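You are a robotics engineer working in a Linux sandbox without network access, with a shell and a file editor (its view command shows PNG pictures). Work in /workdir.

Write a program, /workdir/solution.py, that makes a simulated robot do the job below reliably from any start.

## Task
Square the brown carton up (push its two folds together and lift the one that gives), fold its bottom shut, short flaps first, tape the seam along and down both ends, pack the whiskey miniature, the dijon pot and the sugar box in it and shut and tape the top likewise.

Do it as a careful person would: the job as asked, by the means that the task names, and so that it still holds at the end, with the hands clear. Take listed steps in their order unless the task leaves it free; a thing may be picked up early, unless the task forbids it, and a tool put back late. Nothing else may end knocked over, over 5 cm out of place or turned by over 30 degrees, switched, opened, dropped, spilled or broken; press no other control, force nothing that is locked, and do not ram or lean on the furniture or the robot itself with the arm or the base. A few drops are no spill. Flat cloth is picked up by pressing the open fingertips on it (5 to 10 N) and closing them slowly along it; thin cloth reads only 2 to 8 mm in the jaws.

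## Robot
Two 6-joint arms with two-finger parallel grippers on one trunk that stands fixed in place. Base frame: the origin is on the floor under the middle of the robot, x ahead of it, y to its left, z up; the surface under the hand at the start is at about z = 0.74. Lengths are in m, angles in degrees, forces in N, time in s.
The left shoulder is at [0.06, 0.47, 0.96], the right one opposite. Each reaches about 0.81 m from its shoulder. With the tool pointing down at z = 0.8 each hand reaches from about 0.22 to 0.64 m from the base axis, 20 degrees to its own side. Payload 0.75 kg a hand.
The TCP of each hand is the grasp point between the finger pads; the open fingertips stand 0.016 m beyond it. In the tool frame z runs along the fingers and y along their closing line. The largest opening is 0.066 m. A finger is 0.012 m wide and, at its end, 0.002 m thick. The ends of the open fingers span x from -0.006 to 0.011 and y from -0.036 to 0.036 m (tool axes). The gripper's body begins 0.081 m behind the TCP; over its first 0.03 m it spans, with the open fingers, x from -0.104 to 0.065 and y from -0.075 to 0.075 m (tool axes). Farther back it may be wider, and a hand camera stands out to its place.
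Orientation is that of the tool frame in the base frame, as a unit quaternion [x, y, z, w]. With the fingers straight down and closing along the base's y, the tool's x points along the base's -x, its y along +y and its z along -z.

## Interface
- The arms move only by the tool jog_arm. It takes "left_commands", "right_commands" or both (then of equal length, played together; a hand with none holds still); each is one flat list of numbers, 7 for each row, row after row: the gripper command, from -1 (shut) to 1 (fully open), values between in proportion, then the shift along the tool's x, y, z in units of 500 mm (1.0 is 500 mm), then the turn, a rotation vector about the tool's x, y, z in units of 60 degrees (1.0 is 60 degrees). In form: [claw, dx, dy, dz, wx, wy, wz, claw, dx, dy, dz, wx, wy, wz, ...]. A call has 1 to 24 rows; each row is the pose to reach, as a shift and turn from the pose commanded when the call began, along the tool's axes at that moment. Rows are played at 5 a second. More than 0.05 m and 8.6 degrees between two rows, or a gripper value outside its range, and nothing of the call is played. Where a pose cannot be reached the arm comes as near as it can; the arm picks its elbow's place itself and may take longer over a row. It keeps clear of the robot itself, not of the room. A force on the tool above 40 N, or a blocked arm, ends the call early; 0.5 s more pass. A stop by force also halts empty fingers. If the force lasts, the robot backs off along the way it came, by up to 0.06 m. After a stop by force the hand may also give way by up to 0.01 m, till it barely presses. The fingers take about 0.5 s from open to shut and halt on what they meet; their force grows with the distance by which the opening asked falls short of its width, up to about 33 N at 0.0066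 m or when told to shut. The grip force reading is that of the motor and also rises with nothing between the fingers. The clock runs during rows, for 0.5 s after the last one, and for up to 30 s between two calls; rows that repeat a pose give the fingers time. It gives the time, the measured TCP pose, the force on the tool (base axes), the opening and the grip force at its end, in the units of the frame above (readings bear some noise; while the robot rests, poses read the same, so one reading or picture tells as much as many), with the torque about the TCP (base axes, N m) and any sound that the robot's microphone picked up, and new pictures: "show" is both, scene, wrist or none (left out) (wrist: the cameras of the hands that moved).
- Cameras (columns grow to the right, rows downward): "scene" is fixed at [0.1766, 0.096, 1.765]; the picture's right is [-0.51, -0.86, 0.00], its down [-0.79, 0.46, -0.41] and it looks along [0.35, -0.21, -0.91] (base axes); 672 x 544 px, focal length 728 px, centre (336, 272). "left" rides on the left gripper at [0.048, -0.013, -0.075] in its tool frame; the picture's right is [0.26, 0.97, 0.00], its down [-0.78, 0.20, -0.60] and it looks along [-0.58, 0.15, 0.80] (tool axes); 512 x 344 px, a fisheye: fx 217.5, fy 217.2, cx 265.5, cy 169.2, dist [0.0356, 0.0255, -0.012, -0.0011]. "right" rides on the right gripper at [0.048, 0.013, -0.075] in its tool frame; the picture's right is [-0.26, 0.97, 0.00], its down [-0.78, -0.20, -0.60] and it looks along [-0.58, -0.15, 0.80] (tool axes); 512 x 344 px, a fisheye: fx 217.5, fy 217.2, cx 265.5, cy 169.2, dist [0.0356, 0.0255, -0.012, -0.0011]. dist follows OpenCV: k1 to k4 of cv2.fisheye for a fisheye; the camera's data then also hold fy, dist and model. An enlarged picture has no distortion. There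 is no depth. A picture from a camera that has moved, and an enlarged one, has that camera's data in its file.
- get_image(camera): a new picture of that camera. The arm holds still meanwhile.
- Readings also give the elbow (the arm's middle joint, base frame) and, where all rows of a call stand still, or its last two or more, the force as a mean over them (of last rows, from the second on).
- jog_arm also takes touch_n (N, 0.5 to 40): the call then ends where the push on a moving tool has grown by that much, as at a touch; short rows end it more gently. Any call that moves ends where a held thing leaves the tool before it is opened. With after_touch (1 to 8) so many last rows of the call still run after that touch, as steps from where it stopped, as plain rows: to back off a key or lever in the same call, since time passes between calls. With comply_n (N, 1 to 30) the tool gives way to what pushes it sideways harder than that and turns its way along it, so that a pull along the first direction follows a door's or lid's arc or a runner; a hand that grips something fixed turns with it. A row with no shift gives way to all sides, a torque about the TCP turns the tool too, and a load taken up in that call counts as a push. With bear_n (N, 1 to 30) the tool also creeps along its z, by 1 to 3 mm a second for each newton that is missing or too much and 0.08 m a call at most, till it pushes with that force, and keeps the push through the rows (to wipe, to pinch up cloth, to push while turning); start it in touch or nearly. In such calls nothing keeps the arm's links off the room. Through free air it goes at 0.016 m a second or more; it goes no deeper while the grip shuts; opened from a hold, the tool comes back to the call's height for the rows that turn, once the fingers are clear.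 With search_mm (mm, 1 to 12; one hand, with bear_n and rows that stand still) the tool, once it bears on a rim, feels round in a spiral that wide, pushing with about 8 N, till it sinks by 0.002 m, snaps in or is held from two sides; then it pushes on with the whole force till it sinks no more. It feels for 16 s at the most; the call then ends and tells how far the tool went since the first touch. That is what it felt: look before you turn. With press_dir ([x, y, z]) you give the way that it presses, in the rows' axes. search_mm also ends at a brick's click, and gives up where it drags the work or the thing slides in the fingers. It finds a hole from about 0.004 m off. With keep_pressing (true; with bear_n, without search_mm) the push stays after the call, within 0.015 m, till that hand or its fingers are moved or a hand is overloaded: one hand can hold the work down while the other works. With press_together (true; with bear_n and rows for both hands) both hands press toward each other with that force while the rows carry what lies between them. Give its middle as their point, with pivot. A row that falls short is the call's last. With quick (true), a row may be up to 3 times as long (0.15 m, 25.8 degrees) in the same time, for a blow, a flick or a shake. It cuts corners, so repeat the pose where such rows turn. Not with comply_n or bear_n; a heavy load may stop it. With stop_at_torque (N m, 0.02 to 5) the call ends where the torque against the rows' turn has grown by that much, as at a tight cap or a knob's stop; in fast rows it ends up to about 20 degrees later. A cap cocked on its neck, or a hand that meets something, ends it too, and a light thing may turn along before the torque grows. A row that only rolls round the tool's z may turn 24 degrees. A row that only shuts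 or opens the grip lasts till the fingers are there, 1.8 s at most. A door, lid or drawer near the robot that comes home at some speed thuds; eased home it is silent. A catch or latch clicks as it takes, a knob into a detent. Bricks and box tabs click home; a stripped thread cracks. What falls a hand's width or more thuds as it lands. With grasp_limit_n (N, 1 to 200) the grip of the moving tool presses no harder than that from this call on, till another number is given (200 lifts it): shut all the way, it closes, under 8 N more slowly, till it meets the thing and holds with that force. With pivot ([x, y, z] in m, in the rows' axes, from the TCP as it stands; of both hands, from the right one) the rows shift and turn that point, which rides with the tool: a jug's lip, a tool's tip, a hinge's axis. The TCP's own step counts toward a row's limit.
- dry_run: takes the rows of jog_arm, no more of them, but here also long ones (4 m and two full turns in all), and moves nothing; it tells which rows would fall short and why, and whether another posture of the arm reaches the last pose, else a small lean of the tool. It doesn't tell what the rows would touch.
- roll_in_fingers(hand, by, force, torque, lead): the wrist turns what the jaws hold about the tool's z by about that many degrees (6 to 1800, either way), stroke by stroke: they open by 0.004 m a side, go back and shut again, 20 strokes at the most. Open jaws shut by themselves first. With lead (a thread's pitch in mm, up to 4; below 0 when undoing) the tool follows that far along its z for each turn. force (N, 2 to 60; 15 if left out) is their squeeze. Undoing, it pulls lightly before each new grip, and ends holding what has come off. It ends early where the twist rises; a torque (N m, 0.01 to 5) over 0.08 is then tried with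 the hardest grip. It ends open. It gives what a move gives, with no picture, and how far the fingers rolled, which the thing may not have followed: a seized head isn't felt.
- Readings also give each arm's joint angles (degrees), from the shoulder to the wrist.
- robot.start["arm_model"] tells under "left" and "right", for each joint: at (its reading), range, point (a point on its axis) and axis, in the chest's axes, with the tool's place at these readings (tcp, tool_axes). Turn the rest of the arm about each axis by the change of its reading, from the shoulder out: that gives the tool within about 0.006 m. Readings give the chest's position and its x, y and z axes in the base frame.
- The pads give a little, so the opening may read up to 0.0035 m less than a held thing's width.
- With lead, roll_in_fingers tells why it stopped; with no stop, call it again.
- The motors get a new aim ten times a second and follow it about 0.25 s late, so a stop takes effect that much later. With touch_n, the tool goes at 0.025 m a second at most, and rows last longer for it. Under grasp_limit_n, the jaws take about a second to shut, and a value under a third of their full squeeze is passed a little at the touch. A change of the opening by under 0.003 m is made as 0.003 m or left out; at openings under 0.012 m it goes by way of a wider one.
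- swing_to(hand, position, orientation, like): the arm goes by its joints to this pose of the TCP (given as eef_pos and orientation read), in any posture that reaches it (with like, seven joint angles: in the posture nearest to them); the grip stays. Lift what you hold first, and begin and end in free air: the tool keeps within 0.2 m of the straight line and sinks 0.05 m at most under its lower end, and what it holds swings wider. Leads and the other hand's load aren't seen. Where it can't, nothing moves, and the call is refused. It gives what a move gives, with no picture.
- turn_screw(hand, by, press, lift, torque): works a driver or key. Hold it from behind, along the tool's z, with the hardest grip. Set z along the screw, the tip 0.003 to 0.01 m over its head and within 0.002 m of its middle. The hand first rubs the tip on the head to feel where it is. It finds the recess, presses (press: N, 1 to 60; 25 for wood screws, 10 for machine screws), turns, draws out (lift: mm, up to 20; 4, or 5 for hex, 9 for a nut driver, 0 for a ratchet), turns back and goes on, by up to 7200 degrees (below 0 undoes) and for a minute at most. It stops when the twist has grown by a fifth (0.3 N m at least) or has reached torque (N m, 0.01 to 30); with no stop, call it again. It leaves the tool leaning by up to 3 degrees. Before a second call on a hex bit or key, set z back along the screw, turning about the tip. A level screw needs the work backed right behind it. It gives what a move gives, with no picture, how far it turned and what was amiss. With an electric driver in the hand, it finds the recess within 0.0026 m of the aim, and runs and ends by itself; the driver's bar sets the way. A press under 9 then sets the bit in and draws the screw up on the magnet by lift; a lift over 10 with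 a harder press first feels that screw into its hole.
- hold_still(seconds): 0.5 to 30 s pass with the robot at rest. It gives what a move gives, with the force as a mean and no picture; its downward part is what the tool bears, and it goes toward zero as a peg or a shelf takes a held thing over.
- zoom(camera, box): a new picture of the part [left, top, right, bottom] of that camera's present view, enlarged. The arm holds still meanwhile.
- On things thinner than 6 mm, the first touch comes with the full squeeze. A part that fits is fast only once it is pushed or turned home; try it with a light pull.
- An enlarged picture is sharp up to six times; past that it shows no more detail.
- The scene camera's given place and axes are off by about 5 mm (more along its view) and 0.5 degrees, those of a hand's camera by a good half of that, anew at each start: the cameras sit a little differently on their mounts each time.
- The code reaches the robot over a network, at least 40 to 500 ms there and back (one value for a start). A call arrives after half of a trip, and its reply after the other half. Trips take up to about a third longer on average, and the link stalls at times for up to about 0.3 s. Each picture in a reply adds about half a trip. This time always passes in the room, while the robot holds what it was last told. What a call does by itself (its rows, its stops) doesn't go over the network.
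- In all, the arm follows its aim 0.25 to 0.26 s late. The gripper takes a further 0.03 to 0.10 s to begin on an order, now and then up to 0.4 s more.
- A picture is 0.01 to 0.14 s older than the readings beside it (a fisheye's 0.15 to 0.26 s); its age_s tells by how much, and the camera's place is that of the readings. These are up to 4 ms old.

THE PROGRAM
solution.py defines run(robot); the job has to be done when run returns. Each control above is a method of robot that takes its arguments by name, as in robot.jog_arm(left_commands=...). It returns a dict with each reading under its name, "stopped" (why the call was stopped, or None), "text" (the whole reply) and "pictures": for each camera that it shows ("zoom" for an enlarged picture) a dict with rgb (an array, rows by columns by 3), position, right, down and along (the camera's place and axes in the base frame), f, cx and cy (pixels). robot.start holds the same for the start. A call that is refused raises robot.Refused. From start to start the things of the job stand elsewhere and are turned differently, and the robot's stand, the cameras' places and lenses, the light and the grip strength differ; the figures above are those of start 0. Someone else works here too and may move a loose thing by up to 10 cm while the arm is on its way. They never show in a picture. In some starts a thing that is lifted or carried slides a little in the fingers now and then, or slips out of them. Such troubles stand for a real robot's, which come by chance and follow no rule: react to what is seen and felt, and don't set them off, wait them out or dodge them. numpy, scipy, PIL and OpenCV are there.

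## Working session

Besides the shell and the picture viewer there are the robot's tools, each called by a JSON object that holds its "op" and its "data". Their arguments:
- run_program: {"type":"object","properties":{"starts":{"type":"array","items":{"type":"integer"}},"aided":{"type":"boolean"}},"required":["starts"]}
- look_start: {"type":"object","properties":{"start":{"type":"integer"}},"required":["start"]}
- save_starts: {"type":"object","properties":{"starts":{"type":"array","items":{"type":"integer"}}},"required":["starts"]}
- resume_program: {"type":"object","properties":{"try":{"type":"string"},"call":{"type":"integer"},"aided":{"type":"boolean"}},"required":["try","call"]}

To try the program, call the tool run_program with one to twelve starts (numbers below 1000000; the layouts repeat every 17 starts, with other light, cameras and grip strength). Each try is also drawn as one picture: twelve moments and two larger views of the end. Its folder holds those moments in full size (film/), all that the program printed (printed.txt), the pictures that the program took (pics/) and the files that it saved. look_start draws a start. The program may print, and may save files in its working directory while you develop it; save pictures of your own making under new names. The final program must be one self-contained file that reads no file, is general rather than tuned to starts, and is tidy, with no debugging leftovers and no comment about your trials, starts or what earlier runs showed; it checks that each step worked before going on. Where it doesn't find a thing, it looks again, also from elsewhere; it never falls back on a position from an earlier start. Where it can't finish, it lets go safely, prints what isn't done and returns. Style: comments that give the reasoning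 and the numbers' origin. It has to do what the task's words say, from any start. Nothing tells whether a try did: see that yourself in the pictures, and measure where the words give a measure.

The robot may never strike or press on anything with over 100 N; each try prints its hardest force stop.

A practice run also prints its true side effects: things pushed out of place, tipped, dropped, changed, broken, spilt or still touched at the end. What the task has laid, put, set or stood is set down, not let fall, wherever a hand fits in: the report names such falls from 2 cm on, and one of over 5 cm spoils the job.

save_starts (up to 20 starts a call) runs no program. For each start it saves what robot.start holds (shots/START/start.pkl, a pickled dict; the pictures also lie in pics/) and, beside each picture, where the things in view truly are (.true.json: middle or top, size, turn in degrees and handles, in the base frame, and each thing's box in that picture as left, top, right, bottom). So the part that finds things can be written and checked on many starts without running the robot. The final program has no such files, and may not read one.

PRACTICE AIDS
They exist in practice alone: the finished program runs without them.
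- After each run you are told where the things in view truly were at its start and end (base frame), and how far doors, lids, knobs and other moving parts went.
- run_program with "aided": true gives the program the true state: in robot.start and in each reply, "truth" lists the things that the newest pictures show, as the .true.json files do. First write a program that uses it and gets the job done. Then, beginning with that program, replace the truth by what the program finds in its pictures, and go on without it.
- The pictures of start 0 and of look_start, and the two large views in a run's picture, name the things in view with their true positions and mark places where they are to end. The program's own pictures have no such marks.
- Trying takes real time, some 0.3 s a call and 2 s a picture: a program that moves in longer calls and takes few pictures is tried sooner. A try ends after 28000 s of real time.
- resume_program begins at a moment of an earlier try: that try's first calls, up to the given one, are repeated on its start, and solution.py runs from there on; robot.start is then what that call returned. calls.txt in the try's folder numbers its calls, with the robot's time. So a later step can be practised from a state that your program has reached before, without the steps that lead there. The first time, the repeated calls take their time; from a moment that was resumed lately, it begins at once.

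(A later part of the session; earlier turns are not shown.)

```bash
cd /workdir; cat src/c_fit.py src/d_things.py src/e_find.py
```

```text
# ---------------------------------------------------------------------------
# Fitting wire models to the edges in a picture
# ---------------------------------------------------------------------------

class Edges:
    """How far each pixel is from an edge, for each of twelve edge directions."""

    BINS = 12

    def __init__(self, pic, mask=None):
        rgb = pic['rgb'].astype(np.float32)
        # Logarithms make a step count the same in sun and shade.
        img = np.log(rgb + 20)
        self.rows, self.cols = rgb.shape[:2]
        near = True if mask is None else cv2.dilate(mask.astype(np.uint8), np.ones((7, 7), np.uint8)) > 0
        v, u = np.mgrid[-10:11, -10:11].astype(np.float32)
        strength = []
        for i in range(self.BINS):
            c, s = cos(180 * i / self.BINS), sin(180 * i / self.BINS)
            across, along = u * c + v * s, v * c - u * s
            # A long, narrow derivative: straight edges add up, grain and corrugation do not.
            kernel = across * np.exp(-across**2 / 2.4 - along**2 / 28)
            step = cv2.filter2D(img, -1, kernel / np.abs(kernel).sum() * 2)
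            strength.append(np.sqrt((step**2).mean(2)))
        strongest = np.max(strength, 0)
        self.dist = np.empty((2, self.BINS, self.rows, self.cols), np.float32)
        for i, g in enumerate(strength):
            c, s = cos(180 * i / self.BINS), sin(180 * i / self.BINS)
            ridge = near & (g > 0.8 * strongest)
            for sign in (1, -1):
                move = np.float32([[1, 0, sign * c], [0, 1, sign * s]])
                ridge &= g >= cv2.warpAffine(g, move, (self.cols, self.rows))
            for k, least in enumerate((0.05, 0.14)):  # faint and clear steps in brightness
                free = (~(ridge & (g > least))).astype(np.uint8)
                self.dist[k, i] = cv2.distanceTransform(free, cv2.DIST_L2, 3)

    def support(self, pixels, tangents, blur):
        """0 to 1 for each point: does an edge of its direction pass within about blur pixels?"""
        normal = np.degrees(np.arctan2(tangents[:, 0], -tangents[:, 1]))
        i = np.round(normal * self.BINS / 180).astype(int) % self.BINS
        u = np.clip(np.round(pixels[..., 0]), 0, self.cols - 1).astype(int)
        v = np.clip(np.round(pixels[..., 1]), 0, self.rows - 1).astype(int)
        d = np.minimum(self.dist[:, i, v, u], 200)
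        return np.exp(-0.5 * (d / blur)**2).mean(0)


def wire(edges, model, x):
    """Pixels and directions of the model points that can be seen, and which these are."""
    pic, points, tangents, seen = model(x, True)
    pixels = project(pic, points)
    seen = seen & in_view(pic, pixels)
    return pixels[seen], (project(pic, points + 0.001 * tangents) - pixels)[seen], seen


def match(edges, model, x, blur=1.6):
    """The share of the model's outline that lies on edges."""
    pixels, tangents, _ = wire(edges, model, x)
    return float(edges.support(pixels, tangents, blur).mean()) if len(pixels) >= 8 else 0.0


def slopes(model, x, spread, seen):
    """How the seen points' pixels move as each free number grows by its spread."""
    def pixels(y):
        pic, points, _, _ = model(y, False)
        return project(pic, points[seen])

    here = pixels(x)
    return np.array([(pixels(x + 0.05 * spread * (np.arange(len(x)) == j)) - here) / 0.05
                     for j in np.flatnonzero(spread)])


def doubt(edges, model, x, spread):
    """Covariance of a fit, from the points that lie on edges.

    Neighbours on an edge err together, so each counts as good to 2.5 pixels only.
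    """
    pixels, tangents, seen = wire(edges, model, x)
    across = tangents[:, ::-1] * [1, -1] / np.maximum(np.linalg.norm(tangents, axis=1), 1e-9)[:, None]
    J = (slopes(model, x, spread, seen) * across).sum(2) * edges.support(pixels, tangents, 1.6) / 2.5
    free = np.flatnonzero(spread)
    cov = np.zeros((len(x), len(x)))
    cov[np.ix_(free, free)] = np.linalg.inv(J @ J.T + 0.04 * np.eye(len(J))) * np.outer(spread[free], spread[free])
    return cov


def fit(edges, model, start, spread, blur=10.0, tries=2):
    """The model's numbers that lay its outline best on the edges, and the match.

    model(x, hide) gives the camera, points on its edges, their directions and
    which are seen. The search draws many candidates about the estimate, keeps
    the best and narrows down, while the edges count from ever nearer.
    """
    start, spread = np.asarray(start, float), np.asarray(spread, float)
    free = np.flatnonzero(spread)
    random = np.random.default_rng(0)
    best = (-1.0, 0.0, start)
    for attempt in range(tries):
        mean, cov = np.zeros(len(free)), np.eye(len(free))
        x = start.copy()
        for step, width in enumerate(np.geomspace(blur / (1 + attempt), 1.2, 18)):
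            pixels, tangents, seen = wire(edges, model, x)
            if len(pixels) < 8:
                break
            draws = random.multivariate_normal(np.zeros(len(free)), cov, 1200 if step < 3 else 400)
            draws[0] = 0
            places = pixels + np.tensordot(draws, slopes(model, x, spread, seen), 1)
            score = edges.support(places, tangents, width).mean(1) - 0.004 * ((mean + draws)**2).sum(1)
            elite = draws[np.argsort(-score)[:30]]
            mean = mean + elite.mean(0)
            cov = 0.6 * np.atleast_2d(np.cov(elite.T)) + 0.4 * cov
            x[free] = start[free] + mean * spread[free]
        quality = match(edges, model, x)
        best = max(best, (quality - 0.004 * mean @ mean, quality, x), key=lambda b: b[0])
    return best[2], best[1]


# ---------------------------------------------------------------------------
# The carton. Its frame lies in the middle of the four walls, x along the long
# walls, z toward the end that is being worked on.
# ---------------------------------------------------------------------------

CARD = 0.0035                 # thickness
LONG, SHORT = 0.1018, 0.0718  # from the middle to the middle of the end and side walls
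HINGE_LONG, HINGE_SHORT = 0.0505, 0.0465  # from the middle to the flaps' creases
FLAP = 0.071
FOLD = 0.17                   # from the middle of the flat carton to either fold
SIDE_OF = {'far': X, 'near': -X, 'left': Y, 'right': -Y}


def panels(skew, upper, lower):
    """Walls and flaps as (middle, hinge direction, direction away from it, half sizes, skipped edges).

    upper and lower hold the flaps' angles in the order of SIDE_OF: 0 is in line
    with the wall, 90 is shut.
    """
    across = np.array([sin(skew), cos(skew), 0])
    out = []
    for i, side in enumerate(SIDE_OF.values()):
        if i < 2:
            middle, u, half, hinge = side * LONG, across, 0.07, HINGE_SHORT
        else:
            middle, u, half, hinge = side[1] * SHORT * across, X, 0.1, HINGE_LONG
        normal = np.cross(u, Z)
        normal *= np.sign(normal @ side)
        # A crease shows as an edge only once it is well bent.
        out.append((middle, u, Z, half, hinge, (abs(lower[i]) < 25, abs(upper[i]) < 25)))
        for end, angle in ((Z, upper[i]), (-Z, lower[i])):
            v = cos(angle) * end - sin(angle) * normal
            out.append((middle + hinge * end + v * FLAP / 2, u, v, half - 0.003, FLAP / 2, (True, False)))
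    return out


def flat_panels():
    """The same for the flat carton: x along its creases, y toward the left fold, z up from the board."""
    out = []
    for y, z, half, hinge in ((0.10, 0.008, 0.07, HINGE_SHORT), (-0.07, 0.011, 0.1, HINGE_LONG),
                              (0.07, 0.002, 0.1, HINGE_LONG), (-0.10, 0.004, 0.07, HINGE_SHORT)):
        # The short walls slope from the lower layer to the upper one.
        middle, u = np.array([0, y, z]), rot(X, -2 * (half < 0.1)) @ Y
        out.append((middle, u, X, half, hinge, (True, True)))
        out += [(middle + end * (hinge + FLAP / 2), u, end, half - 0.003, FLAP / 2, (True, False)) for end in (X, -X)]
    return out


def _panel_samples():
    """Points on the rim of a unit panel: (u, v, face), the edge's direction and its outward normal."""
    rows = []
    for face in (-1, 1):
        for s in (-1, 1):
            rows += [(t, s, face, 1, 0, 0, s) for t in np.linspace(-0.92, 0.92, 14)]
            rows += [(s, t, face, 0, 1, s, 0) for t in np.linspace(-0.85, 0.85, 7)]
    return np.array(rows, float)


RIM = _panel_samples()


def carton_wire(T, plates, eye=None):
    """Points on the carton's edges, their directions and, given an eye, which it can see."""
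    middle, u, v, hu, hv, skip = (np.array(column) for column in zip(*plates))
    n = np.cross(u, v)
    axes = np.stack([u, v, n], 1)
    size = np.stack([hu, hv, np.full(len(hu), CARD / 2)], 1)
    points = middle[:, None] + (RIM[None, :, :3] * size[:, None]) @ axes
    tangents = RIM[:, 3:5] @ axes[:, :2]
    seen = None
    if eye is not None:
        eye = put(inv(T), eye)
        sight = eye - points
        face = (sight * n[:, None]).sum(2) * RIM[:, 2] > 0
        rim = (sight * (RIM[:, 5:7] @ axes[:, :2])).sum(2) > 0
        seen = (face | rim) & ~(skip[:, :1] & (RIM[:, 6] < 0)) & ~(skip[:, 1:] & (RIM[:, 6] > 0))
        for k in range(len(plates)):
            p, e = (points - middle[k]) @ axes[k].T, axes[k] @ (eye - middle[k])
            t = p[..., 2] / np.where(np.abs(p[..., 2] - e[2]) < 1e-9, 1e-9, p[..., 2] - e[2])
            hit = p + t[..., None] * (e - p)
            hidden = (t > 0) & (t < 1) & (np.abs(hit[..., 0]) < hu[k] + 0.002) & (np.abs(hit[..., 1]) < hv[k] + 0.002)
            hidden[k] = False
            seen &= ~hidden
        seen = seen.ravel()
    return put(T, points.reshape(-1, 3)), tangents.reshape(-1, 3) @ T[:3, :3].T, seen


# ---------------------------------------------------------------------------
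# The other things, as upright cylinders (middle, radius, half height) and
# blocks (middle, half sizes), with sizes taken from their pictures
# ---------------------------------------------------------------------------

TABLE, BOARD = 0.74, 0.752  # heights of their tops
BOARD_HALF = (0.185, 0.42)

# mark and grip: how far over its middle the coloured part is, and where the fingers take it
Good = namedtuple('Good', 'colour mark grip size parts')
GOODS = {
    'whiskey miniature': Good('amber', 0.005, 0.005, (0.04, 0.04, 0.08),
                              [((0, 0, -0.013), 0.0195, 0.026), ((0, 0, 0.034), 0.0095, 0.006)]),
    'dijon pot': Good('green', 0.028, 0.018, (0.052, 0.052, 0.066),
                      [((0, 0, -0.006), 0.025, 0.026), ((0, 0, 0.027), 0.0258, 0.006)]),
    'sugar box': Good('red', 0.0, 0.02, (0.056, 0.04, 0.078), [((0, 0, 0), (0.028, 0.02, 0.039))]),
}

# The tape gun as it lies: origin in the roller's middle, x from the handle toward it, z up.
HUB = np.array([-0.1045, 0.06, 0.0])
HANDLE = np.array([-0.23, 0.033, 0.0])
GUN = [(HUB, 0.054, 0.024), (HUB, 0.0375, 0.025), ((0, 0, 0), 0.011, 0.026), (HANDLE, (0.061, 0.0105, 0.015))]
GUN_HALF_WIDTH = 0.029


def solid_wire(T, parts, eye, hide):
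    """Like carton_wire, for a thing made of cylinders and blocks."""
    eye = put(inv(T), eye)
    points, tangents = [], []
    for middle, *size in parts:
        if len(size) == 2:
            radius, half = size
            a = np.arange(0, 360, 360 / int(12 + 900 * radius))
            ring = np.column_stack([cos(a), sin(a), 0 * a])
            for end in (-half, half):
                points.append(middle + radius * ring + end * Z)
                tangents.append(np.cross(Z, ring))
            # Its flanks are outlined where the line of sight grazes them.
            toward = (eye - middle) * [1, 1, 0]
            if norm(toward) > 0:
                graze = np.degrees(np.arccos(min(1.0, radius / norm(toward))))
                heights = np.outer(np.linspace(-0.9, 0.9, int(2 + 300 * half)) * half, Z)
                for turn in (graze, -graze):
                    points.append(middle + rot(Z, turn) @ unit(toward) * radius + heights)
                    tangents.append(np.tile(Z, (len(heights), 1)))
        else:
            half = np.array(size[0])
            for k in range(3):
                run = np.outer(np.linspace(-0.9, 0.9, int(2 + 300 * half[k])), np.eye(3)[k])
                for corner in ((0, 1, 1), (0, 1, -1), (0, -1, 1), (0, -1, -1)):
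                    points.append(middle + (run + np.roll(corner, k)) * half)
                    tangents.append(np.tile(np.eye(3)[k], (len(run), 1)))
    points, tangents, seen = np.vstack(points), np.vstack(tangents), None
    if hide:
        sight = (eye - points) / np.linalg.norm(eye - points, axis=1)[:, None]
        probes = points + np.geomspace(0.002, 0.09, 12)[:, None, None] * sight
        # Edges that point at the eye are too short in the picture to count.
        seen = np.abs((sight * tangents).sum(1)) < 0.93
        for middle, *size in parts:
            d = np.abs(probes - middle) + 0.0003
            if len(size) == 2:
                seen &= ~((np.hypot(d[..., 0], d[..., 1]) < size[0]) & (d[..., 2] < size[1])).any(0)
            else:
                seen &= ~(d < size[0]).all(2).any(0)
    return put(T, points), tangents @ T[:3, :3].T, seen


# ---------------------------------------------------------------------------
# Finding things in a picture
# ---------------------------------------------------------------------------

def colours(pic):
    """Masks by colour. The measures are log(red/green) and log(green/blue), which shade leaves alone."""
    log = np.log(cv2.blur(pic['rgb'], (3, 3)).astype(np.float32) + 8)
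    u, v, bright = log[..., 0] - log[..., 1], log[..., 1] - log[..., 2], log[..., 1]
    grey = (np.abs(u) < 0.22) & (np.abs(v) < 0.22) & (bright > 4.3)
    # Each camera has its own cast; what is nearly grey shows it.
    if grey.mean() > 0.02:
        u, v = u - np.median(u[grey]), v - np.median(v[grey])
    lit = log.max(2) > 3.7
    return {'grey': (np.abs(u) < 0.09) & (np.abs(v) < 0.12) & (bright > 4.3),
            'brown': (u > 0.03) & (u < 0.6) & (v > 0.12) & lit,  # card, tape and, alas, wood
            'red': (u > 0.5) & (u - v > 0.25) & lit,
            'green': (u < -0.04) & (v > 0.17) & lit,
            'amber': (v > 0.85) & (u > 0.25) & lit}


def find_rectangle(pic, height, half, inside, outside, turns):
    """The level rectangle whose rim best parts two colours, and the share of the rim that does."""
    cell, band = 0.005, 0.025
    x, y = np.mgrid[0:1:cell, -1:0.8:cell]
    pixels = project(pic, np.dstack([x, y, np.full_like(x, height)])).astype(np.float32)
    masks = colours(pic)
    top_view = cv2.remap(masks[inside].astype(np.float32) - masks[outside], pixels, None, cv2.INTER_LINEAR)
    n = int((np.hypot(*half) + band) / cell) + 1
    dx, dy = np.mgrid[-n:n + 1, -n:n + 1] * cell
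    best = (-1.0, None)
    for turn in turns:
        beyond = np.maximum(np.abs(dx * cos(turn) + dy * sin(turn)) - half[0],
                            np.abs(dy * cos(turn) - dx * sin(turn)) - half[1])
        rim = (-np.sign(beyond) * (np.abs(beyond) < band)).astype(np.float32)
        score = cv2.filter2D(top_view, -1, rim / np.abs(rim).sum(), borderType=cv2.BORDER_CONSTANT)
        k = score.argmax()
        best = max(best, (score.flat[k], pose([x.flat[k], y.flat[k], height], rot(Z, turn))), key=lambda b: b[0])
    return best[1], best[0]


def blobs(pic, colour, height, least):
    """Patches of a colour, largest first, as (pixel, area in m2 if it lay at that height)."""
    mask = cv2.morphologyEx(colours(pic)[colour].astype(np.uint8), cv2.MORPH_CLOSE, np.ones((5, 5), np.uint8))
    _, _, stats, middles = cv2.connectedComponentsWithStats(mask)
    found = []
    for pixel, count in zip(middles[1:], stats[1:, cv2.CC_STAT_AREA]):
        area = count * (norm(on_plane(pic, pixel, height) - pic['position']) / pic['f'])**2
        if count > 12 and area > least:
            found.append((pixel, area))
    return sorted(found, key=lambda f: -f[1])


def fit_solid(pic, edges, parts, T, spread, tries=1):
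    """Refine a thing's pose; spread is for shifts along and turns about the base's axes."""
    def placed(x):
        return twist(x, T[:3, 3]) @ T

    def model(x, hide):
        return (pic, *solid_wire(placed(x), parts, pic['position'], hide))

    blur = max(3.0, 0.7 * spread[0] * pic['f'] / norm(T[:3, 3] - pic['position']))
    x, quality = fit(edges, model, np.zeros(6), spread, blur, tries)
    return placed(x), quality


def past_rim(board, p):
    """How far a place lies outside the board; below zero on it."""
    return (np.abs(put(inv(board), p))[:2] - BOARD_HALF).max()


def fit_good(pic, edges, good, pixel, board):
    """The pose, standing or lying, that best explains a patch of a good's colour, and how well."""
    sizes = np.array(good.size)
    square = sizes[0] != sizes[1]
    rests = [rot(Z, a) for a in (range(0, 180, 30) if square else [0])]
    rests += [rot(Z, a) @ rot(X, 90) for a in range(0, 180 if square else 360, 30)]
    rests += [rot(Z, a) @ rot(Y, 90) for a in (range(0, 180, 30) if square else [])]
    mask = colours(pic)[good.colour]
    best = (-1.0, None, 0.0)
    for R in rests:
        standing, half = R[2, 2] > 0.9, np.abs(R[2]) @ sizes / 2
        mark = good.mark * R[:, 2] + (0.6 * half * Z if square else 0)
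        past = past_rim(board, on_plane(pic, pixel, BOARD + half + mark[2]) - mark)
        floor = np.interp(past, [-0.008, 0.012], [BOARD, TABLE])
        start = pose(on_plane(pic, pixel, floor + half + mark[2]) - mark, R)
        lean = 8 if -0.005 < past < 0.035 else 0.5  # it may lean on the board's rim
        T, quality = fit_solid(pic, edges, good.parts, start,
                               [0.009, 0.009, 0.003, lean, lean, 0 if standing and not square else 15])
        # The outline has to enclose the colour; and things mostly stand.
        outline = project(pic, solid_wire(T, good.parts, pic['position'], False)[0])
        inner = cv2.fillConvexPoly(np.zeros(mask.shape, np.uint8), cv2.convexHull(outline.astype(np.int32)), 1)
        around = cv2.dilate(inner, np.ones((21, 21), np.uint8))
        quality *= (mask & (inner > 0)).sum() / max(1, (mask & (around > 0)).sum())
        best = max(best, (quality + 0.05 * standing, T, quality), key=lambda b: b[0])
    return best[1], best[2]


def find_gun(pic):
    """The lying tape gun by its red hub and red handle: its pose and the match, or None."""
    height = BOARD + GUN_HALF_WIDTH
    reds = blobs(pic, 'red', height + 0.02, 0.0008)[:4]
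    edges, best = Edges(pic), None
    for hub, area in reds:
        for handle, _ in reds:
            a, b = on_plane(pic, hub, height + 0.025), on_plane(pic, handle, height + 0.008)
            if 0.003 < area < 0.007 and 0.08 < norm(a - b) < 0.16:
                R = rot(Z, heading(a - b) - heading(HUB - HANDLE))
                start = pose([*(a - R @ HUB)[:2], height], R)
                found = fit_solid(pic, edges, GUN, start, [0.007, 0.007, 0.002, 0.5, 0.5, 4], tries=2)
                best = found if best is None or found[1] > best[1] else best
    return best
```

```bash
cd /workdir; cat src/f_sight.py src/g_bench.py
```

```text
class Sight:
    """Where the carton is, and how far off the cameras and the arms' readings are.

    The readings of the joints are off by constant angles and each camera sits a
    little askew. Every picture of the carton tells something about all of
    these, so they are estimated together in one Kalman filter.
    """

    SLOTS = {'scene': 6, 'left': 12, 'right': 24}  # after the carton's six; a hand has mount, then joints
    # The outline of the open fingertips, as the left camera sees it on the plane of their ends (tool x, y).
    FINGERS = [[(0.001, -0.0545), (0.007, -0.0383), (0.007, -0.0336), (-0.0025, -0.0335), (-0.02, -0.0397)],
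               [(0.003, 0.0545), (0.0073, 0.0368), (0.007, 0.033), (-0.0025, 0.0333), (-0.02, 0.045)]]

    def __init__(self, rig):
        self.rig = rig
        self.arms = {arm.name: arm for arm in rig.arms}
        self.mount = {camera: np.eye(4) for camera in self.SLOTS}
        self.eye = np.array(rig.robot.start['pictures']['scene']['position'])
        self.carton = np.eye(4)
        # The spreads follow the robot's description, with room for its worse cases.
        hand = [0.003] * 3 + [0.35] * 3 + [1.2, 0.7, 0.8, 3.5, 2.5, 2.5]
        self.cov = np.diag(np.square([0] * 6 + [0.007] * 3 + [0.6] * 3 + hand + hand))

    def expect(self, T, shift_by, turn_by):
        """The carton has been moved to about T, give or take these along and about the base's axes."""
        self.carton = T
        self.cov[:6], self.cov[:, :6] = 0, 0
        self.cov[:6, :6] = np.diag(np.square([*shift_by, *turn_by]))

    def picture(self, camera, box=None):
        """A new picture, with the camera put where it truly is."""
        if box is None:
            pic = self.rig.call('get_image', camera=camera)['pictures'][camera]
        else:
            pic = self.rig.call('zoom', camera=camera, box=[float(v) for v in box])['pictures']['zoom']
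        pic = {**pic, **{key: np.array(pic[key]) for key in ('position', 'right', 'down', 'along')}}
        arm = self.arms.get(camera)
        return self.corrected({'camera': camera, 'raw': pic, **({'q': arm.q, 'reading': arm.reading} if arm else {})})

    def corrected(self, pic):
        T, arm = self.mount[pic['camera']], self.arms.get(pic['camera'])
        if arm:
            pic = {**pic, 'chain': arm.chain(pic['q'] + arm.offset)}
            T = pic['chain'][0] @ T @ inv(pic['reading'])
        return {**pic, **moved(pic['raw'], T)}

    def effects(self, pic):
        """How each unknown shifts and turns the carton as this picture shows it."""
        tool, *joints = pic.get('chain', (np.eye(4), [], []))
        axes = tool[:3, :3].T
        hinges = [(axis, pic['position']) for axis in axes] + list(zip(*joints))
        columns = [[*axis, 0, 0, 0] for axis in axes]
        columns += [[*np.radians(np.cross(axis, self.carton[:3, 3] - point)), *axis] for axis, point in hinges]
        H = np.eye(6, len(self.cov))
        first = self.SLOTS[pic['camera']]
        H[:, first:first + len(columns)] = -np.transpose(columns)
        return H

    def learn_mount(self, pic):
        """The open fingertips are in every picture of a hand's camera and show how it sits."""
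        arm, first = self.arms[pic['camera']], self.SLOTS[pic['camera']]
        lines = [(np.array([*a, FINGERTIP]), np.array([*b, FINGERTIP]))
                 for outline in np.multiply(self.FINGERS, [1, arm.out[1]]) for a, b in zip(outline, outline[1:])]
        along = [(a + t * (b - a), unit(b - a)) for a, b in lines for t in np.linspace(0.15, 0.85, 8)]
        points, tangents = np.transpose(along, (1, 0, 2))
        pic = self.corrected(pic)
        in_tool = moved(pic, inv(pic['chain'][0]))

        def model(x, _):
            return moved(in_tool, twist(x, CAMERA)), points, tangents, np.ones(len(points), bool)

        edges, spread = Edges(pic), np.array([0.003] * 3 + [0.05] * 3)
        x, quality = fit(edges, model, np.zeros(6), spread, 10)
        if quality > 0.7:
            # A turn of the camera looks like a shift at the fingertips; the filter sorts them out.
            H = np.zeros((3, len(self.cov)))
            H[:, first:first + 6] = np.hstack([np.eye(3), np.radians(np.cross(np.eye(3), FINGERTIP * Z - CAMERA)).T])
            noise = doubt(edges, model, x, spread)[:3, :3] + 0.0005**2 * np.eye(3)
            self.absorb(lambda: (x[:3], H), noise, rounds=1)

    def learn(self, pic, plates, shape=(), spread=(), least=0.45):
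        """Fit the carton in a picture and take in the result.

        plates(shape) gives its panels; the shape is fitted along, within its
        spread. False if the picture does not show the carton as expected.
        """
        pic = self.corrected(pic)
        if pic['camera'] in self.arms:
            # The offsets change a little with the posture, so older pictures count for less.
            joints = self.SLOTS[pic['camera']] + 6 + np.arange(6)
            self.cov[joints, joints] += 0.06**2
        H = self.effects(pic)
        floor = np.diag(np.square([0.001] * 3 + [0.3] * 3))  # what is left after a full calibration
        expected = H @ self.cov @ H.T + floor
        root = np.linalg.cholesky(expected)

        def shown(x):
            return twist(root @ x[:6], self.carton[:3, 3]) @ self.carton

        def model(x, hide):
            return (pic, *carton_wire(shown(x), plates(x[6:]), pic['position'] if hide else None))

        edges = Edges(pic, colours(pic)['brown'])
        spread = np.array([1.2] * 6 + list(spread))
        scale = pic['f'] / norm(self.carton[:3, 3] - pic['position'])
        blur = np.clip(1.2 * scale * np.sqrt(np.trace(expected[:3, :3])), 6, 30)
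        x, self.quality = fit(edges, model, [0] * 6 + list(shape), spread, blur, tries=4 if blur > 20 else 2)
        cov = doubt(edges, model, x, spread)
        seen, noise = root @ x[:6], root @ cov[:6, :6] @ root.T + floor
        # 35 is far out for the chi-square of six numbers.
        if self.quality < least or seen @ np.linalg.solve(expected + noise, seen) > 35:
            return False
        from_camera = inv(camera_pose(pic)) @ shown(x)

        def measure():
            now = self.corrected(pic)
            T = camera_pose(now) @ from_camera
            misfit = [*(T[:3, 3] - self.carton[:3, 3]), *rotvec(T[:3, :3] @ self.carton[:3, :3].T)]
            return np.array(misfit), self.effects(now)

        self.absorb(measure, noise)
        return True

    def agreement(self, views, T, plates):
        """How much of such a carton's outline lies on edges, less how much does not; views are (picture, edges)."""
        total = 0.0
        for pic, edges in views:
            pixels, tangents, _ = wire(edges, lambda *_: (pic, *carton_wire(T, plates, pic['position'])), None)
            total += (edges.support(pixels, tangents, 2.5) - 0.45).sum()
        return total

    def search(self, pic, plates, near):
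        """Look for the carton within 0.12 m of the pose near, at any slant; gives the match and the pose."""
        edges, best = Edges(pic, colours(pic)['brown']), (-1.0, near)
        steps = np.mgrid[-0.12:0.121:0.004, -0.12:0.121:0.004, :1].reshape(3, -1).T
        for turn in range(-44, 45, 4):
            T = about(near, near[:3, 3], Z, turn)
            points, tangents, seen = carton_wire(T, plates, pic['position'])
            points, tangents = points[seen][::2], tangents[seen][::2]
            score = edges.support(project(pic, points + steps[:, None]),
                                  project(pic, points + 0.001 * tangents) - project(pic, points), 2.5).mean(1)
            best = max(best, (score.max(), shift(T, steps[score.argmax()])), key=lambda b: b[0])
        return best

    def absorb(self, measure, noise, rounds=3):
        """A Kalman update; it is repeated since a wrist can be off by more than a linear step."""
        total = np.zeros(len(self.cov))
        for _ in range(rounds):
            misfit, H = measure()
            gain = self.cov @ H.T @ np.linalg.inv(H @ self.cov @ H.T + noise)
            step = gain @ (misfit + H @ total) - total
            self.amend(step)
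            total += step
        self.cov -= gain @ H @ self.cov
        self.cov = (self.cov + self.cov.T) / 2

    def amend(self, d):
        self.carton = twist(d[:6], self.carton[:3, 3]) @ self.carton
        for camera, i in self.SLOTS.items():
            arm = self.arms.get(camera)
            middle = CAMERA if arm else self.eye
            self.mount[camera] = twist(d[i:i + 6], middle) @ self.mount[camera]
            if arm:
                # The arm stays where it is; only its goal is now known better.
                arm.offset = arm.offset + d[i + 6:i + 12]
                arm.goal_q = arm.goal_q + d[i + 6:i + 12]
                arm.goal = arm.chain(arm.goal_q)[0]


# ---------------------------------------------------------------------------
# The bench: what lies where, and looking after it
# ---------------------------------------------------------------------------

class Bench:
    """The robot with its picture of the board and the carton."""

    # Out of the scene camera's way. The left hand stays in front of its shoulder: a wall is beyond.
    REST = {'left': pose([0.28, 0.45, 1.1], DOWN), 'right': pose([0.25, -0.72, 1.1], rot(Z, -30) @ DOWN)}

    def __init__(self, robot):
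        self.rig = Rig(robot)
        self.left, self.right = self.arms = self.rig.arms
        self.sight = Sight(self.rig)
        self.board = None
        self.flat = True
        self.skew = 0.0
        self.upper, self.lower = dict.fromkeys(SIDE_OF, 0.0), 0.0  # the flaps' angles

    @property
    def carton(self):
        """The carton's pose; the small tilt that it has, or seems to have, is left out."""
        T = self.sight.carton
        return pose(T[:3, 3], rot(Z, heading(T[:3, 0])) @ (np.eye(3) if T[2, 2] > 0.7 else rot(X, 90)))

    def plates(self, shape=None):
        if self.flat:
            return flat_panels()
        skew, *upper = [self.skew, *self.upper.values()] if shape is None else shape
        return panels(skew, upper, [self.lower] * 4)

    def place(self, y, z):
        """The place to work at: in easy reach, on the board, and with room for the gun before the leaflet."""
        bx, by = self.board[:2, 3]
        return np.array([np.clip(0.41, bx - 0.075, bx + 0.02), min(y, by + BOARD_HALF[1] - 0.095), z])

    def station(self, height):
        """The carton's pose for taping, worked out from the arms' geometry.

        Far out it is turned right, so that the right arm is not stretched at the far end;
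        close in it is turned left, so that its forearm does not run out of roll at the near end.
        """
        x = self.place(0, 0)[0]
        y, turn = (np.interp(x, [0.367, 0.427], ends) for ends in ([-0.045, -0.07], [5, -4]))
        return pose(self.place(y, BOARD + height), rot(Z, turn))

    def is_at(self, T):
        distance, angle = apart(self.carton, T)
        return distance < 0.018 and angle < 5

    def rest(self, *arms):
        self.rig.travel({arm: self.REST[arm.name] for arm in arms or self.arms})

    def overviews(self):
        """Pictures of the whole bench: the scene camera's, then the hands' from on high."""
        self.rest()
        yield self.sight.picture('scene')
        for arm, y in ((self.right, -0.25), (self.left, -0.1), (self.right, -0.1)):
            self.rig.travel({arm: arm.viewing(np.array([0.42, y, BOARD]), 0.42 * Z + 0.08 * arm.out)})
            yield self.sight.picture(arm.name)
            self.rest(arm)

    def find_flat(self):
        """Find the board and the flat carton on it afresh."""
        for pic in self.overviews():
            board, on_rim = find_rectangle(pic, BOARD, BOARD_HALF, 'grey', 'brown', range(-6, 7, 2))
            flat, on_edge = find_rectangle(pic, BOARD + 0.008, (HINGE_LONG + FLAP, FOLD), 'brown', 'grey',
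                                           range(-45, 46, 3))
            self.sight.expect(shift(flat, -0.008 * Z), [0.015, 0.015, 0.0007], [0.2, 0.2, 2.5])
            if on_rim > 0.25 and on_edge > 0.35 and self.sight.learn(pic, self.plates):
                self.board = board
                return
        raise Trouble('the flat carton is not to be seen on the board')

    def calibrate(self):
        """Each hand looks at the flat carton in four postures; that tells the errors of its readings."""
        for _ in range(3):
            self.find_flat()
            before, pics = self.sight.carton, []
            for arm in self.arms:
                for side, back, up, spin in ((0.1, 0.05, 0.3, 0), (0.16, -0.03, 0.28, 60),
                                             (0.06, 0.12, 0.27, -45), (0.22, 0.1, 0.3, 20)):
                    view = arm.viewing(before[:3, 3], side * arm.out - back * X + up * Z, -spin * arm.out[1])
                    self.rig.travel({arm: view}, {arm: OPEN}, height=0.9)
                    pics.append(self.sight.picture(arm.name))
                self.rest(arm)
            # A carton that was moved meanwhile would be taken for an error of the arm.
            self.find_flat()
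            if apart(before, self.sight.carton)[0] > 0.012:
                continue
            for pic in pics[::2]:
                self.sight.learn_mount(pic)
            taken = [pic['camera'] for pic in pics if self.sight.learn(pic, self.plates)]
            if min(taken.count(arm.name) for arm in self.arms) >= 2:
                return self.find_flat()
        raise Trouble("the hands' cameras do not agree on where the carton is")

    @staticmethod
    def lying(skew):
        """The pose of the carton that lies on a long wall, in the frame that it had when flat."""
        return pose([0, 0.07 - SHORT * sin(skew), CARD / 2 + SHORT * cos(skew)], rot(Z, -90) @ rot(X, 90))

    def find_lying(self, F):
        """See how far the carton has come open from lying flat at F: square, part of the way, or not at all."""
        self.rest()
        pic = self.sight.picture('scene')
        self.flat, self.skew = False, 3.0
        self.expect(F @ self.lying(self.skew), 0.012)
        if self.sight.learn(pic, self.plates, [self.skew, 0, 0, 0, 0], [3, 0, 0, 0, 0], least=0.6):
            return
        found = {skew: self.sight.search(pic, self.plates([skew, 0, 0, 0, 0]), F @ self.lying(skew))
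                 for skew in range(3, 90, 12)}
        self.skew = max(found, key=lambda skew: found[skew][0])
        self.flat = self.skew > 80
        self.expect(found[self.skew][1])

    def expect(self, T, by=0.008, turn=3.0):
        """The carton has been put at about T."""
        self.sight.expect(T, [by, by, 0.0007 if self.flat else 0.002], [0.2, 0.2, turn] if self.flat else [1, 1, turn])

    def glance(self, cameras, swing=8):
        """Take in pictures from where the cameras are; returns those that show the carton as expected."""
        shape, spread = ([], []) if self.flat else ([self.skew, *self.upper.values()], [3] + [swing] * 4)
        pics = [self.sight.picture(camera) for camera in cameras]
        return [pic for pic in pics if self.sight.learn(pic, self.plates, shape, spread)]

    def inspect(self, *arms):
        """Look at the carton from both sides, and measure its place, its skew and its flaps."""
        arms = arms or self.arms
        for attempt in range(3):
            middle = self.carton[:3, 3] + 0.03 * Z
            self.rig.travel({arm: arm.viewing(middle, 0.16 * arm.out + (0.06 * attempt - 0.05) * X + 0.25 * Z)
                             for arm in arms}, dict.fromkeys(arms, OPEN))
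            self.expect(self.sight.carton, 0.008 * (1 + attempt))
            pics = self.glance([arm.name for arm in arms] + ['scene'], swing=12)
            if sum(pic['camera'] != 'scene' for pic in pics) >= (len(arms) if attempt == 0 else 1):
                return self.measure(pics)
            pic = self.sight.picture(arms[0].name)
            if attempt == 0:
                self.rest(*arms)
                pic = self.sight.picture('scene')
            self.expect(self.sight.search(pic, self.plates(), self.carton)[1])
        raise Trouble('the carton is not to be seen as it should be')

    def measure(self, pics):
        """Try each flap through its whole swing, and the skew, against the pictures."""
        views = [(pic, Edges(pic, colours(pic)['brown'])) for pic in map(self.sight.corrected, pics)]
        if not self.flat:
            shape = [self.skew, *self.upper.values()]
            for i, values in enumerate([self.skew + np.arange(-12, 13)] + [np.arange(-120, 131, 3)] * 4):
                # Where the pictures tell little, what was expected decides.
                shape[i] = max(values, key=lambda v: self.sight.agreement(
                    views, self.sight.carton, self.plates(shape[:i] + [v] + shape[i + 1:])) - 0.05 * abs(v - shape[i]))
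            self.skew, self.upper = shape[0], dict(zip(SIDE_OF, shape[1:]))
        return [pic for pic, _ in views]
```

```bash
cd /workdir; cat src/h_goods.py src/i_erect.py
```

```text
# ---------------------------------------------------------------------------
# The goods: the left hand sets them aside, and later packs them
# ---------------------------------------------------------------------------

class Goods:
    # In front of the left shoulder, beyond the hands that turn the carton, and far enough apart for the fingers.
    ASIDE = [(0.31, 0.46), (0.43, 0.46), (0.55, 0.46)]
    LOW = 0.87  # a hand above this height passes over the goods

    def __init__(self, bench):
        self.bench, self.rig, self.sight, self.arm = bench, bench.rig, bench.sight, bench.left
        self.at = {}  # where each was last seen or put

    def spot(self, name, pic, near):
        """The good's pose in a picture, or None; patches of its colour are tried from the nearest on."""
        good, edges = GOODS[name], Edges(pic)
        patches = [pixel for pixel, _ in blobs(pic, good.colour, BOARD + 0.04, 0.00012)]
        patches.sort(key=lambda pixel: norm(on_plane(pic, pixel, BOARD + 0.04) - near))
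        for pixel in patches[:3]:
            if norm(on_plane(pic, pixel, BOARD + 0.04) - near) < 0.4:
                T, quality = fit_good(pic, edges, good, pixel, self.bench.board)
                if quality > 0.5:
                    return T
        return None

    def find(self, name, height=LOW):
        """Look from right above where the good should be; failing that, all over the left of the bench."""
        places = [self.at[name][:3, 3]] if name in self.at else []
        places += [np.array([x, y, BOARD + 0.04]) for y in (0.1, 0.35, -0.1) for x in (0.33, 0.52)]
        for place in places:
            for _ in range(3):
                away = level(place - self.arm.shoulder)
                view = self.arm.viewing(place, (height - 0.64) * Z - 0.05 * away, heading(away))
                self.rig.travel({self.arm: view}, {self.arm: OPEN}, height)
                T = self.spot(name, self.sight.picture('left'), place)
                if T is None:
                    break
                self.at[name] = T
                if norm((T[:3, 3] - place)[:2]) < 0.04:
                    return T
                place = T[:3, 3]
        raise Trouble(f'the {name} is not to be found')

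    def clear(self, T, name, floor):
        """Can the open hand be at T: within reach, off the ground, the wall and the other goods?"""
        fingers = [[x, s * y, z] for s in (1, -1) for x, y, z in ((0, 0.046, -0.01), (0, 0.056, -0.035), (0, 0.066, -0.06))]
        points = put(T, np.vstack([HULL, fingers, [[0, 0, -0.1], [0, 0, -0.15], [0, 0, -0.2]]]))
        beside = [(np.hypot(*(points - P[:3, 3])[:, :2].T) < 0.042) & (points[:, 2] < P[2, 3] + 0.06)
                  for other, P in self.at.items() if other != name]
        return (points[:, 2].min() > floor + 0.003 and points[:, 1].max() < 0.6 and not np.any(beside)
                and self.arm.easy(T, 0.6, 7) and self.arm.solve(self.hover(T)) is not None)

    @staticmethod
    def hover(T):
        """Where the hand waits with its fingertips just over the good."""
        return shift(T, 0.055 * Z - 0.015 * T[:3, 2])

    def grasps(self, name):
        """The ways to take a good, as (pose, width, cost). The hand tilts about its closing line only."""
        good, T = GOODS[name], self.at[name]
        R, middle = T[:3, :3], T[:3, 3]
        square, standing = good.size[0] != good.size[1], R[2, 2] > 0.8
        if square:
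            # Across its narrow way the jaws have room to close on it askew, and turn it straight.
            lines = [(rot(Z, askew) @ R[:, k] * s, good.size[k], abs(askew)) for k in (0, 1) for s in (1, -1)
                     for askew in (0, 10, -10, 20, -20)[:1 + 4 * k] if abs(R[2, k]) < 0.5]
        elif standing:
            lines = [(R @ rot(Z, a) @ X, good.size[0], 0) for a in range(0, 360, 20)]
        else:
            lines = [(s * level(np.cross(R[:, 2], Z)), good.size[0], 0) for s in (1, -1)]
        up = R[:, 2] if standing else Z
        point = middle + good.grip * up if standing else middle + 0.004 * Z
        floor = middle[2] - np.abs(R[2]) @ good.size / 2
        tilts = [s * tilt for tilt in (0, 10, 20, 30, 40, 50, 55, 60, 70) for s in (1, -1)][1:]
        found = [(pose(point, aim(-up, line) @ rot(Y, tilt)), width, 1200 * width + 3 * askew)
                 for line, width, askew in lines for tilt in tilts]
        # A nearly straight arm is the last resort.
        return [(G, width, cost + 4000 * max(0, norm(self.arm.wrist(G)) - 0.565))
                for G, width, cost in found if self.clear(G, name, max(floor, TABLE))]

    def carry(self, name, G, width, Q, height):
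        """Take a good at G and set it down at Q. False if it has moved or slipped and has to be found again."""
        arm, rig, T = self.arm, self.rig, self.at[name]
        rig.travel({arm: self.hover(G)}, {arm: OPEN}, min(height, self.LOW))
        # A last look from close by, since someone may have moved it.
        pic = self.sight.picture('left')
        now, quality = fit_solid(pic, Edges(pic), GOODS[name].parts, T, [0.004, 0.004, 0.002, 0.5, 0.5, 0.5], tries=2)
        if quality < 0.4:
            return False
        G = shift(G, (now - T)[:3, 3] * [1, 1, 0])
        rig.reach({arm: self.hover(G)})
        if rig.feel(arm, G, 12, 0.008) > 0.008:
            rig.go({arm: self.hover(G)})
            return False
        rig.grip({arm: SHUT})
        held = lambda: width - 0.008 < arm.opening < width + 0.005
        if not held():
            rig.grip({arm: OPEN})
            rig.go({arm: self.hover(G)})
            return False
        arm.holding, arm.load = name, (1.0, np.zeros(3))
        try:
            rig.travel({arm: shift(Q, 0.025 * Z)}, height=height)
            if not held():
                raise Slipped(name)
            rig.feel(arm, shift(Q, -0.015 * Z), 5, 0.022)
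        except Slipped:
            self.at[name] = pose([*arm.pose[:2, 3], BOARD + 0.04])
            return False
        finally:
            if not held():
                arm.holding, arm.load = None, (0.0, np.zeros(3))
        arm.holding, arm.load = None, (0.0, np.zeros(3))
        rig.grip({arm: min(OPEN, arm.opening + 0.014)})
        self.at[name] = arm.pose @ inv(G) @ now
        rig.go({arm: arm.above(arm.goal, height)}, step=0.015)
        return True

    def set_aside(self):
        """Stand the goods in a row on the left, the nearest first: the carton needs the room."""
        self.bench.rest()
        pic = self.sight.picture('scene')
        for name in GOODS:
            T = self.spot(name, pic, put(self.bench.board, [0, 0.35, 0.04]))
            self.at[name] = self.find(name) if T is None else T
        order = sorted(GOODS, key=lambda name: norm(self.at[name][:3, 3] - self.arm.shoulder))
        for name, place in zip(order, self.ASIDE):
            self.stand(name, place)

    def stand(self, name, place, height=LOW):
        """Bring a good to a place on the table, upright."""
        good = GOODS[name]
        for _ in range(6):
            T = self.find(name, height)
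            standing = T[2, 2] > 0.8
            if standing and norm(T[:2, 3] - place) < 0.03:
                return
            targets = [(0, pose([*place, TABLE + good.size[2] / 2], rot(Z, a))) for a in range(0, 360, 20)]
            if not standing:
                # If it cannot be stood up from where it lies, it is first laid down the right way round.
                lying = TABLE + np.abs(T[2, :3]) @ good.size / 2
                targets += [(200 + abs(a) / 2, pose([*place, lying], rot(Z, a + 90 - heading(T[:3, 2])) @ T[:3, :3]))
                            for a in range(-60, 61, 20)]
            plans = []
            for G, width, effort in self.grasps(name):
                for cost, target in targets:
                    Q = target @ inv(T) @ G
                    tilts = np.degrees(np.arccos(np.clip([-G[2, 2], -Q[2, 2]], -1, 1)))
                    plans.append((cost + tilts.max() + tilts.sum() / 4 + effort + 0.1 * apart(G, Q)[1]
                                  + 0.1 * apart(G, self.arm.pose)[1], G, width, Q))
            plan = next((plan for plan in sorted(plans, key=lambda p: p[0]) if self.clear(plan[3], name, TABLE)), None)
            if plan is None:
                raise Trouble(f'the hand cannot get at the {name}')
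            self.carry(name, *plan[1:], height)
        raise Trouble(f'the {name} could not be stood aside')


# ---------------------------------------------------------------------------
# Squaring the carton up and turning it
# ---------------------------------------------------------------------------

LYING = 0.0735  # height of the carton's middle over the board: on a long wall,
ON_FLAPS = HINGE_LONG + FLAP  # on the ends of its open flaps,
ON_BOTTOM = 0.054  # and on its shut bottom


def slanted(arm, tilt):
    """Tool axes that point down and in from the arm's own side, closing along y."""
    return rot(X, -arm.out[1] * tilt) @ DOWN


def draw_in(bench):
    """Slide the flat carton, under a fingertip, to where both hands reach its folds."""
    rig, arm = bench.rig, bench.right
    for _ in range(5):
        bench.find_flat()
        # The right hand has to clear the gun, and the left one needs board under it.
        way = bench.place(np.clip(-0.11, *bench.board[1, 3] + [0.1, 0.19]), BOARD) - bench.carton[:3, 3]
        if norm(way[:2]) < 0.03:
            return
        T = tip_at(put(bench.carton, [0, 0, 0.012]) + 0.03 * level(way), slanted(arm, 20))
        rig.travel({arm: shift(T, 0.02 * Z)}, {arm: SHUT}, Goods.LOW)
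        # Aiming 12 mm too low presses with about 12 N. The dragging finger trails its command.
        rig.go({arm: shift(T, -0.012 * Z)}, step=0.006)
        for _ in range(3):
            rig.by({arm: (T[:3, 3] + way - arm.pose[:3, 3]) * [1, 1, 0]}, step=0.015)
        rig.by({arm: 0.05 * Z})
    raise Trouble('the flat carton does not slide to the middle')


def square_up(bench):
    """Push the folds together, lift the right one, which gives, and bend the creases past square."""
    for _ in range(5):
        if bench.flat:
            draw_in(bench)
            bench.inspect()
        F = bench.carton if bench.flat else bench.carton @ inv(bench.lying(bench.skew))
        F[2, 3] = BOARD
        open_out(bench, F, 0 if bench.flat else 90 - bench.skew)
        bench.find_lying(F)
        if not bench.flat:
            bench.inspect()
            if abs(bench.skew) <= 8:
                return
    raise Trouble('the carton does not stay square')


def open_out(bench, F, start):
    """Open the carton that lay flat at F, from the angle start on.

    The long wall on the board stays there: the left hand stops it, and the right one swings the rest up.
    """
    rig, left, right = bench.rig, bench.left, bench.right

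    def at(arm, y, z, tilt):
        return F @ tip_at([0, y, z], slanted(arm, tilt))

    def rising(angle, push, tilt=5):
        """The right fold, which swings up about the short wall's lower crease."""
        return at(right, -FOLD + push + 0.14 * (1 - cos(angle)), 0.004 + 0.14 * sin(angle),
                  np.interp(angle, [22, 40, 80], [tilt, 30, 45]))

    def lifting(angle, tilt=35):
        """The left fold, which swings up about the other end of the long wall."""
        return at(left, FOLD + 0.012 - 0.2 * (1 - cos(angle)), 0.2 * sin(angle) - 0.001, tilt + min(10, angle / 2))

    def press(angle, push, tilt, force):
        """The arms are soft, and softer far out, so how far to push is felt for."""
        for _ in range(8):
            if push > 0.07 or norm(right.force) > force:
                break
            push += 0.004
            rig.go({right: rising(angle, push, tilt)}, step=0.006)
        return push

    def span():
        return norm(put(left.pose, FINGERTIP * Z) - put(right.pose, FINGERTIP * Z))

    def buckle():
        """The flat carton gives only while it is pushed at the very creases, to a millimetre.

        So the fingers roll over the folds' edges, which leads the push past that spot. They taper by
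        21 degrees, and the edges lean by 9 once the right fold is lifted as high as it is at 22.
        """
        rig.go({right: rising(0, 0.015)}, step=0.006)
        push = press(0, 0.015, 5, 26)
        flat = span()
        push -= 0.006
        rig.go({right: rising(22, push)}, step=0.004)
        for left_tilt, right_tilt in ((35, 5), (22, 5), (36, 5), (22, 15), (36, 15), (36, 32), (22, 25), (36, 8)):
            rig.go({left: lifting(0, left_tilt), right: rising(22, push, right_tilt)}, turn=1)
            for _ in range(2):
                st((left_tilt,right_tilt,round(push*1e3),round((span()-flat)*1e3,1)),F)
                # Open by 22 degrees, it is 6 mm shorter from fold to fold.
                if span() < flat - 0.004:
                    return True
                push = press(22, push, right_tilt, 27)
        rig.go({right: [rising(3, push), rising(1, -0.02)]}, step=0.008)
        return False

    # Shut fingers, since one alone wedges itself into the fold.
    ready = {left: lifting(0), right: rising(start, -0.02)}
    rig.travel({arm: shift(T, 0.03 * Z) for arm, T in ready.items()}, dict.fromkeys(ready, SHUT),
               Goods.LOW + 0.15 * sin(start))
    rig.reach({arm: shift(T, 0.004 * Z) for arm, T in ready.items()})
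    rig.reach({left: shift(ready[left], 0.001 * Z), right: rising(start, -0.012)})
    rig.go({left: ready[left]})
    if start or buckle():
        angles = [a for a in (20, 35, 50, 65, 80) if a >= min(start or 35, 80)]
        rig.go({left: lifting(0), right: [rising(a, 0.04, 20) for a in angles]}, step=0.008)
        st('80',F)
        # The creases spring back by 45 degrees, so the carton is folded on by that much the other way.
        angles = (10, 25, 35, 42, 46)
        rig.go({left: [lifting(a) for a in angles], right: [rising(min(88, 80 + a / 3), 0.04) for a in angles]},
               step=0.008)
        rig.go({left: [lifting(a) for a in (40, 30, 20, 10)]}, step=0.008)
        rig.go({left: shift(lifting(2), 0.005 * Y), right: rising(84, 0.03)}, step=0.008)
    rig.by({arm: 0.04 * arm.out + 0.02 * Z for arm in bench.arms}, step=0.008)


def clamping(bench, middle, roll, lift, gap, yaw=0.0):
    """Both hands with their fingertips toward each other, gap off the middle, the wrists lifted a little."""
    poses = {}
    for arm in bench.arms:
        R = rot(X, arm.out[1] * lift) @ rot(Y, roll) @ aim(-arm.out, arm.out[1] * X)
        poses[arm] = pose(middle, rot(Z, yaw)) @ tip_at(gap * arm.out, R)
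    return poses


def turn_between(bench, start, yaw, half, squeeze, rolls, high, end):
    """Carry the carton from start to end between two walls' middles, and roll it on the way.

    Two fingertips on one side and one on the other keep it from spinning. At
    the board the wrists are lifted by 12 degrees, for the cameras to clear it.
    """
    rig, gap = bench.rig, half - squeeze
    first, last = rolls[0], rolls[-1]
    rig.travel(clamping(bench, start + 0.06 * Z, first, 25, half + 0.06, yaw), {bench.left: OPEN, bench.right: SHUT})
    rig.reach(clamping(bench, start, first, 12, half + 0.02, yaw))
    rig.go(clamping(bench, start, first, 12, gap, yaw), step=0.004)
    up = np.array([*end[:2], high])
    way = [clamping(bench, start + 0.03 * Z, first, 10, gap, yaw)] + [clamping(bench, up, r, 0, gap) for r in rolls]
    lift = 12 if end[2] < 0.85 else 0
    way.append(clamping(bench, end + 0.012 * Z, last, lift, gap))
    rig.go({arm: [poses[arm] for poses in way] for arm in bench.arms}, step=0.012)
    rig.go(clamping(bench, end - 0.002 * Z, last, lift, gap), step=0.004)
    rig.go(clamping(bench, end, last, lift, half + 0.045), step=0.008)


def stand_on_flaps(bench):
    """Stand the carton on its top flaps, bottom up."""
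    B, end = bench.carton, bench.place(-0.04, BOARD + ON_FLAPS)
    turn_between(bench, B[:3, 3], heading(B[:3, 0]) + 90, LONG + CARD / 2, 0.008, (0, 30, 60, 90), end[2] + 0.05, end)
    bench.expect(pose(end, rot(Z, -90)))
    bench.inspect()
```

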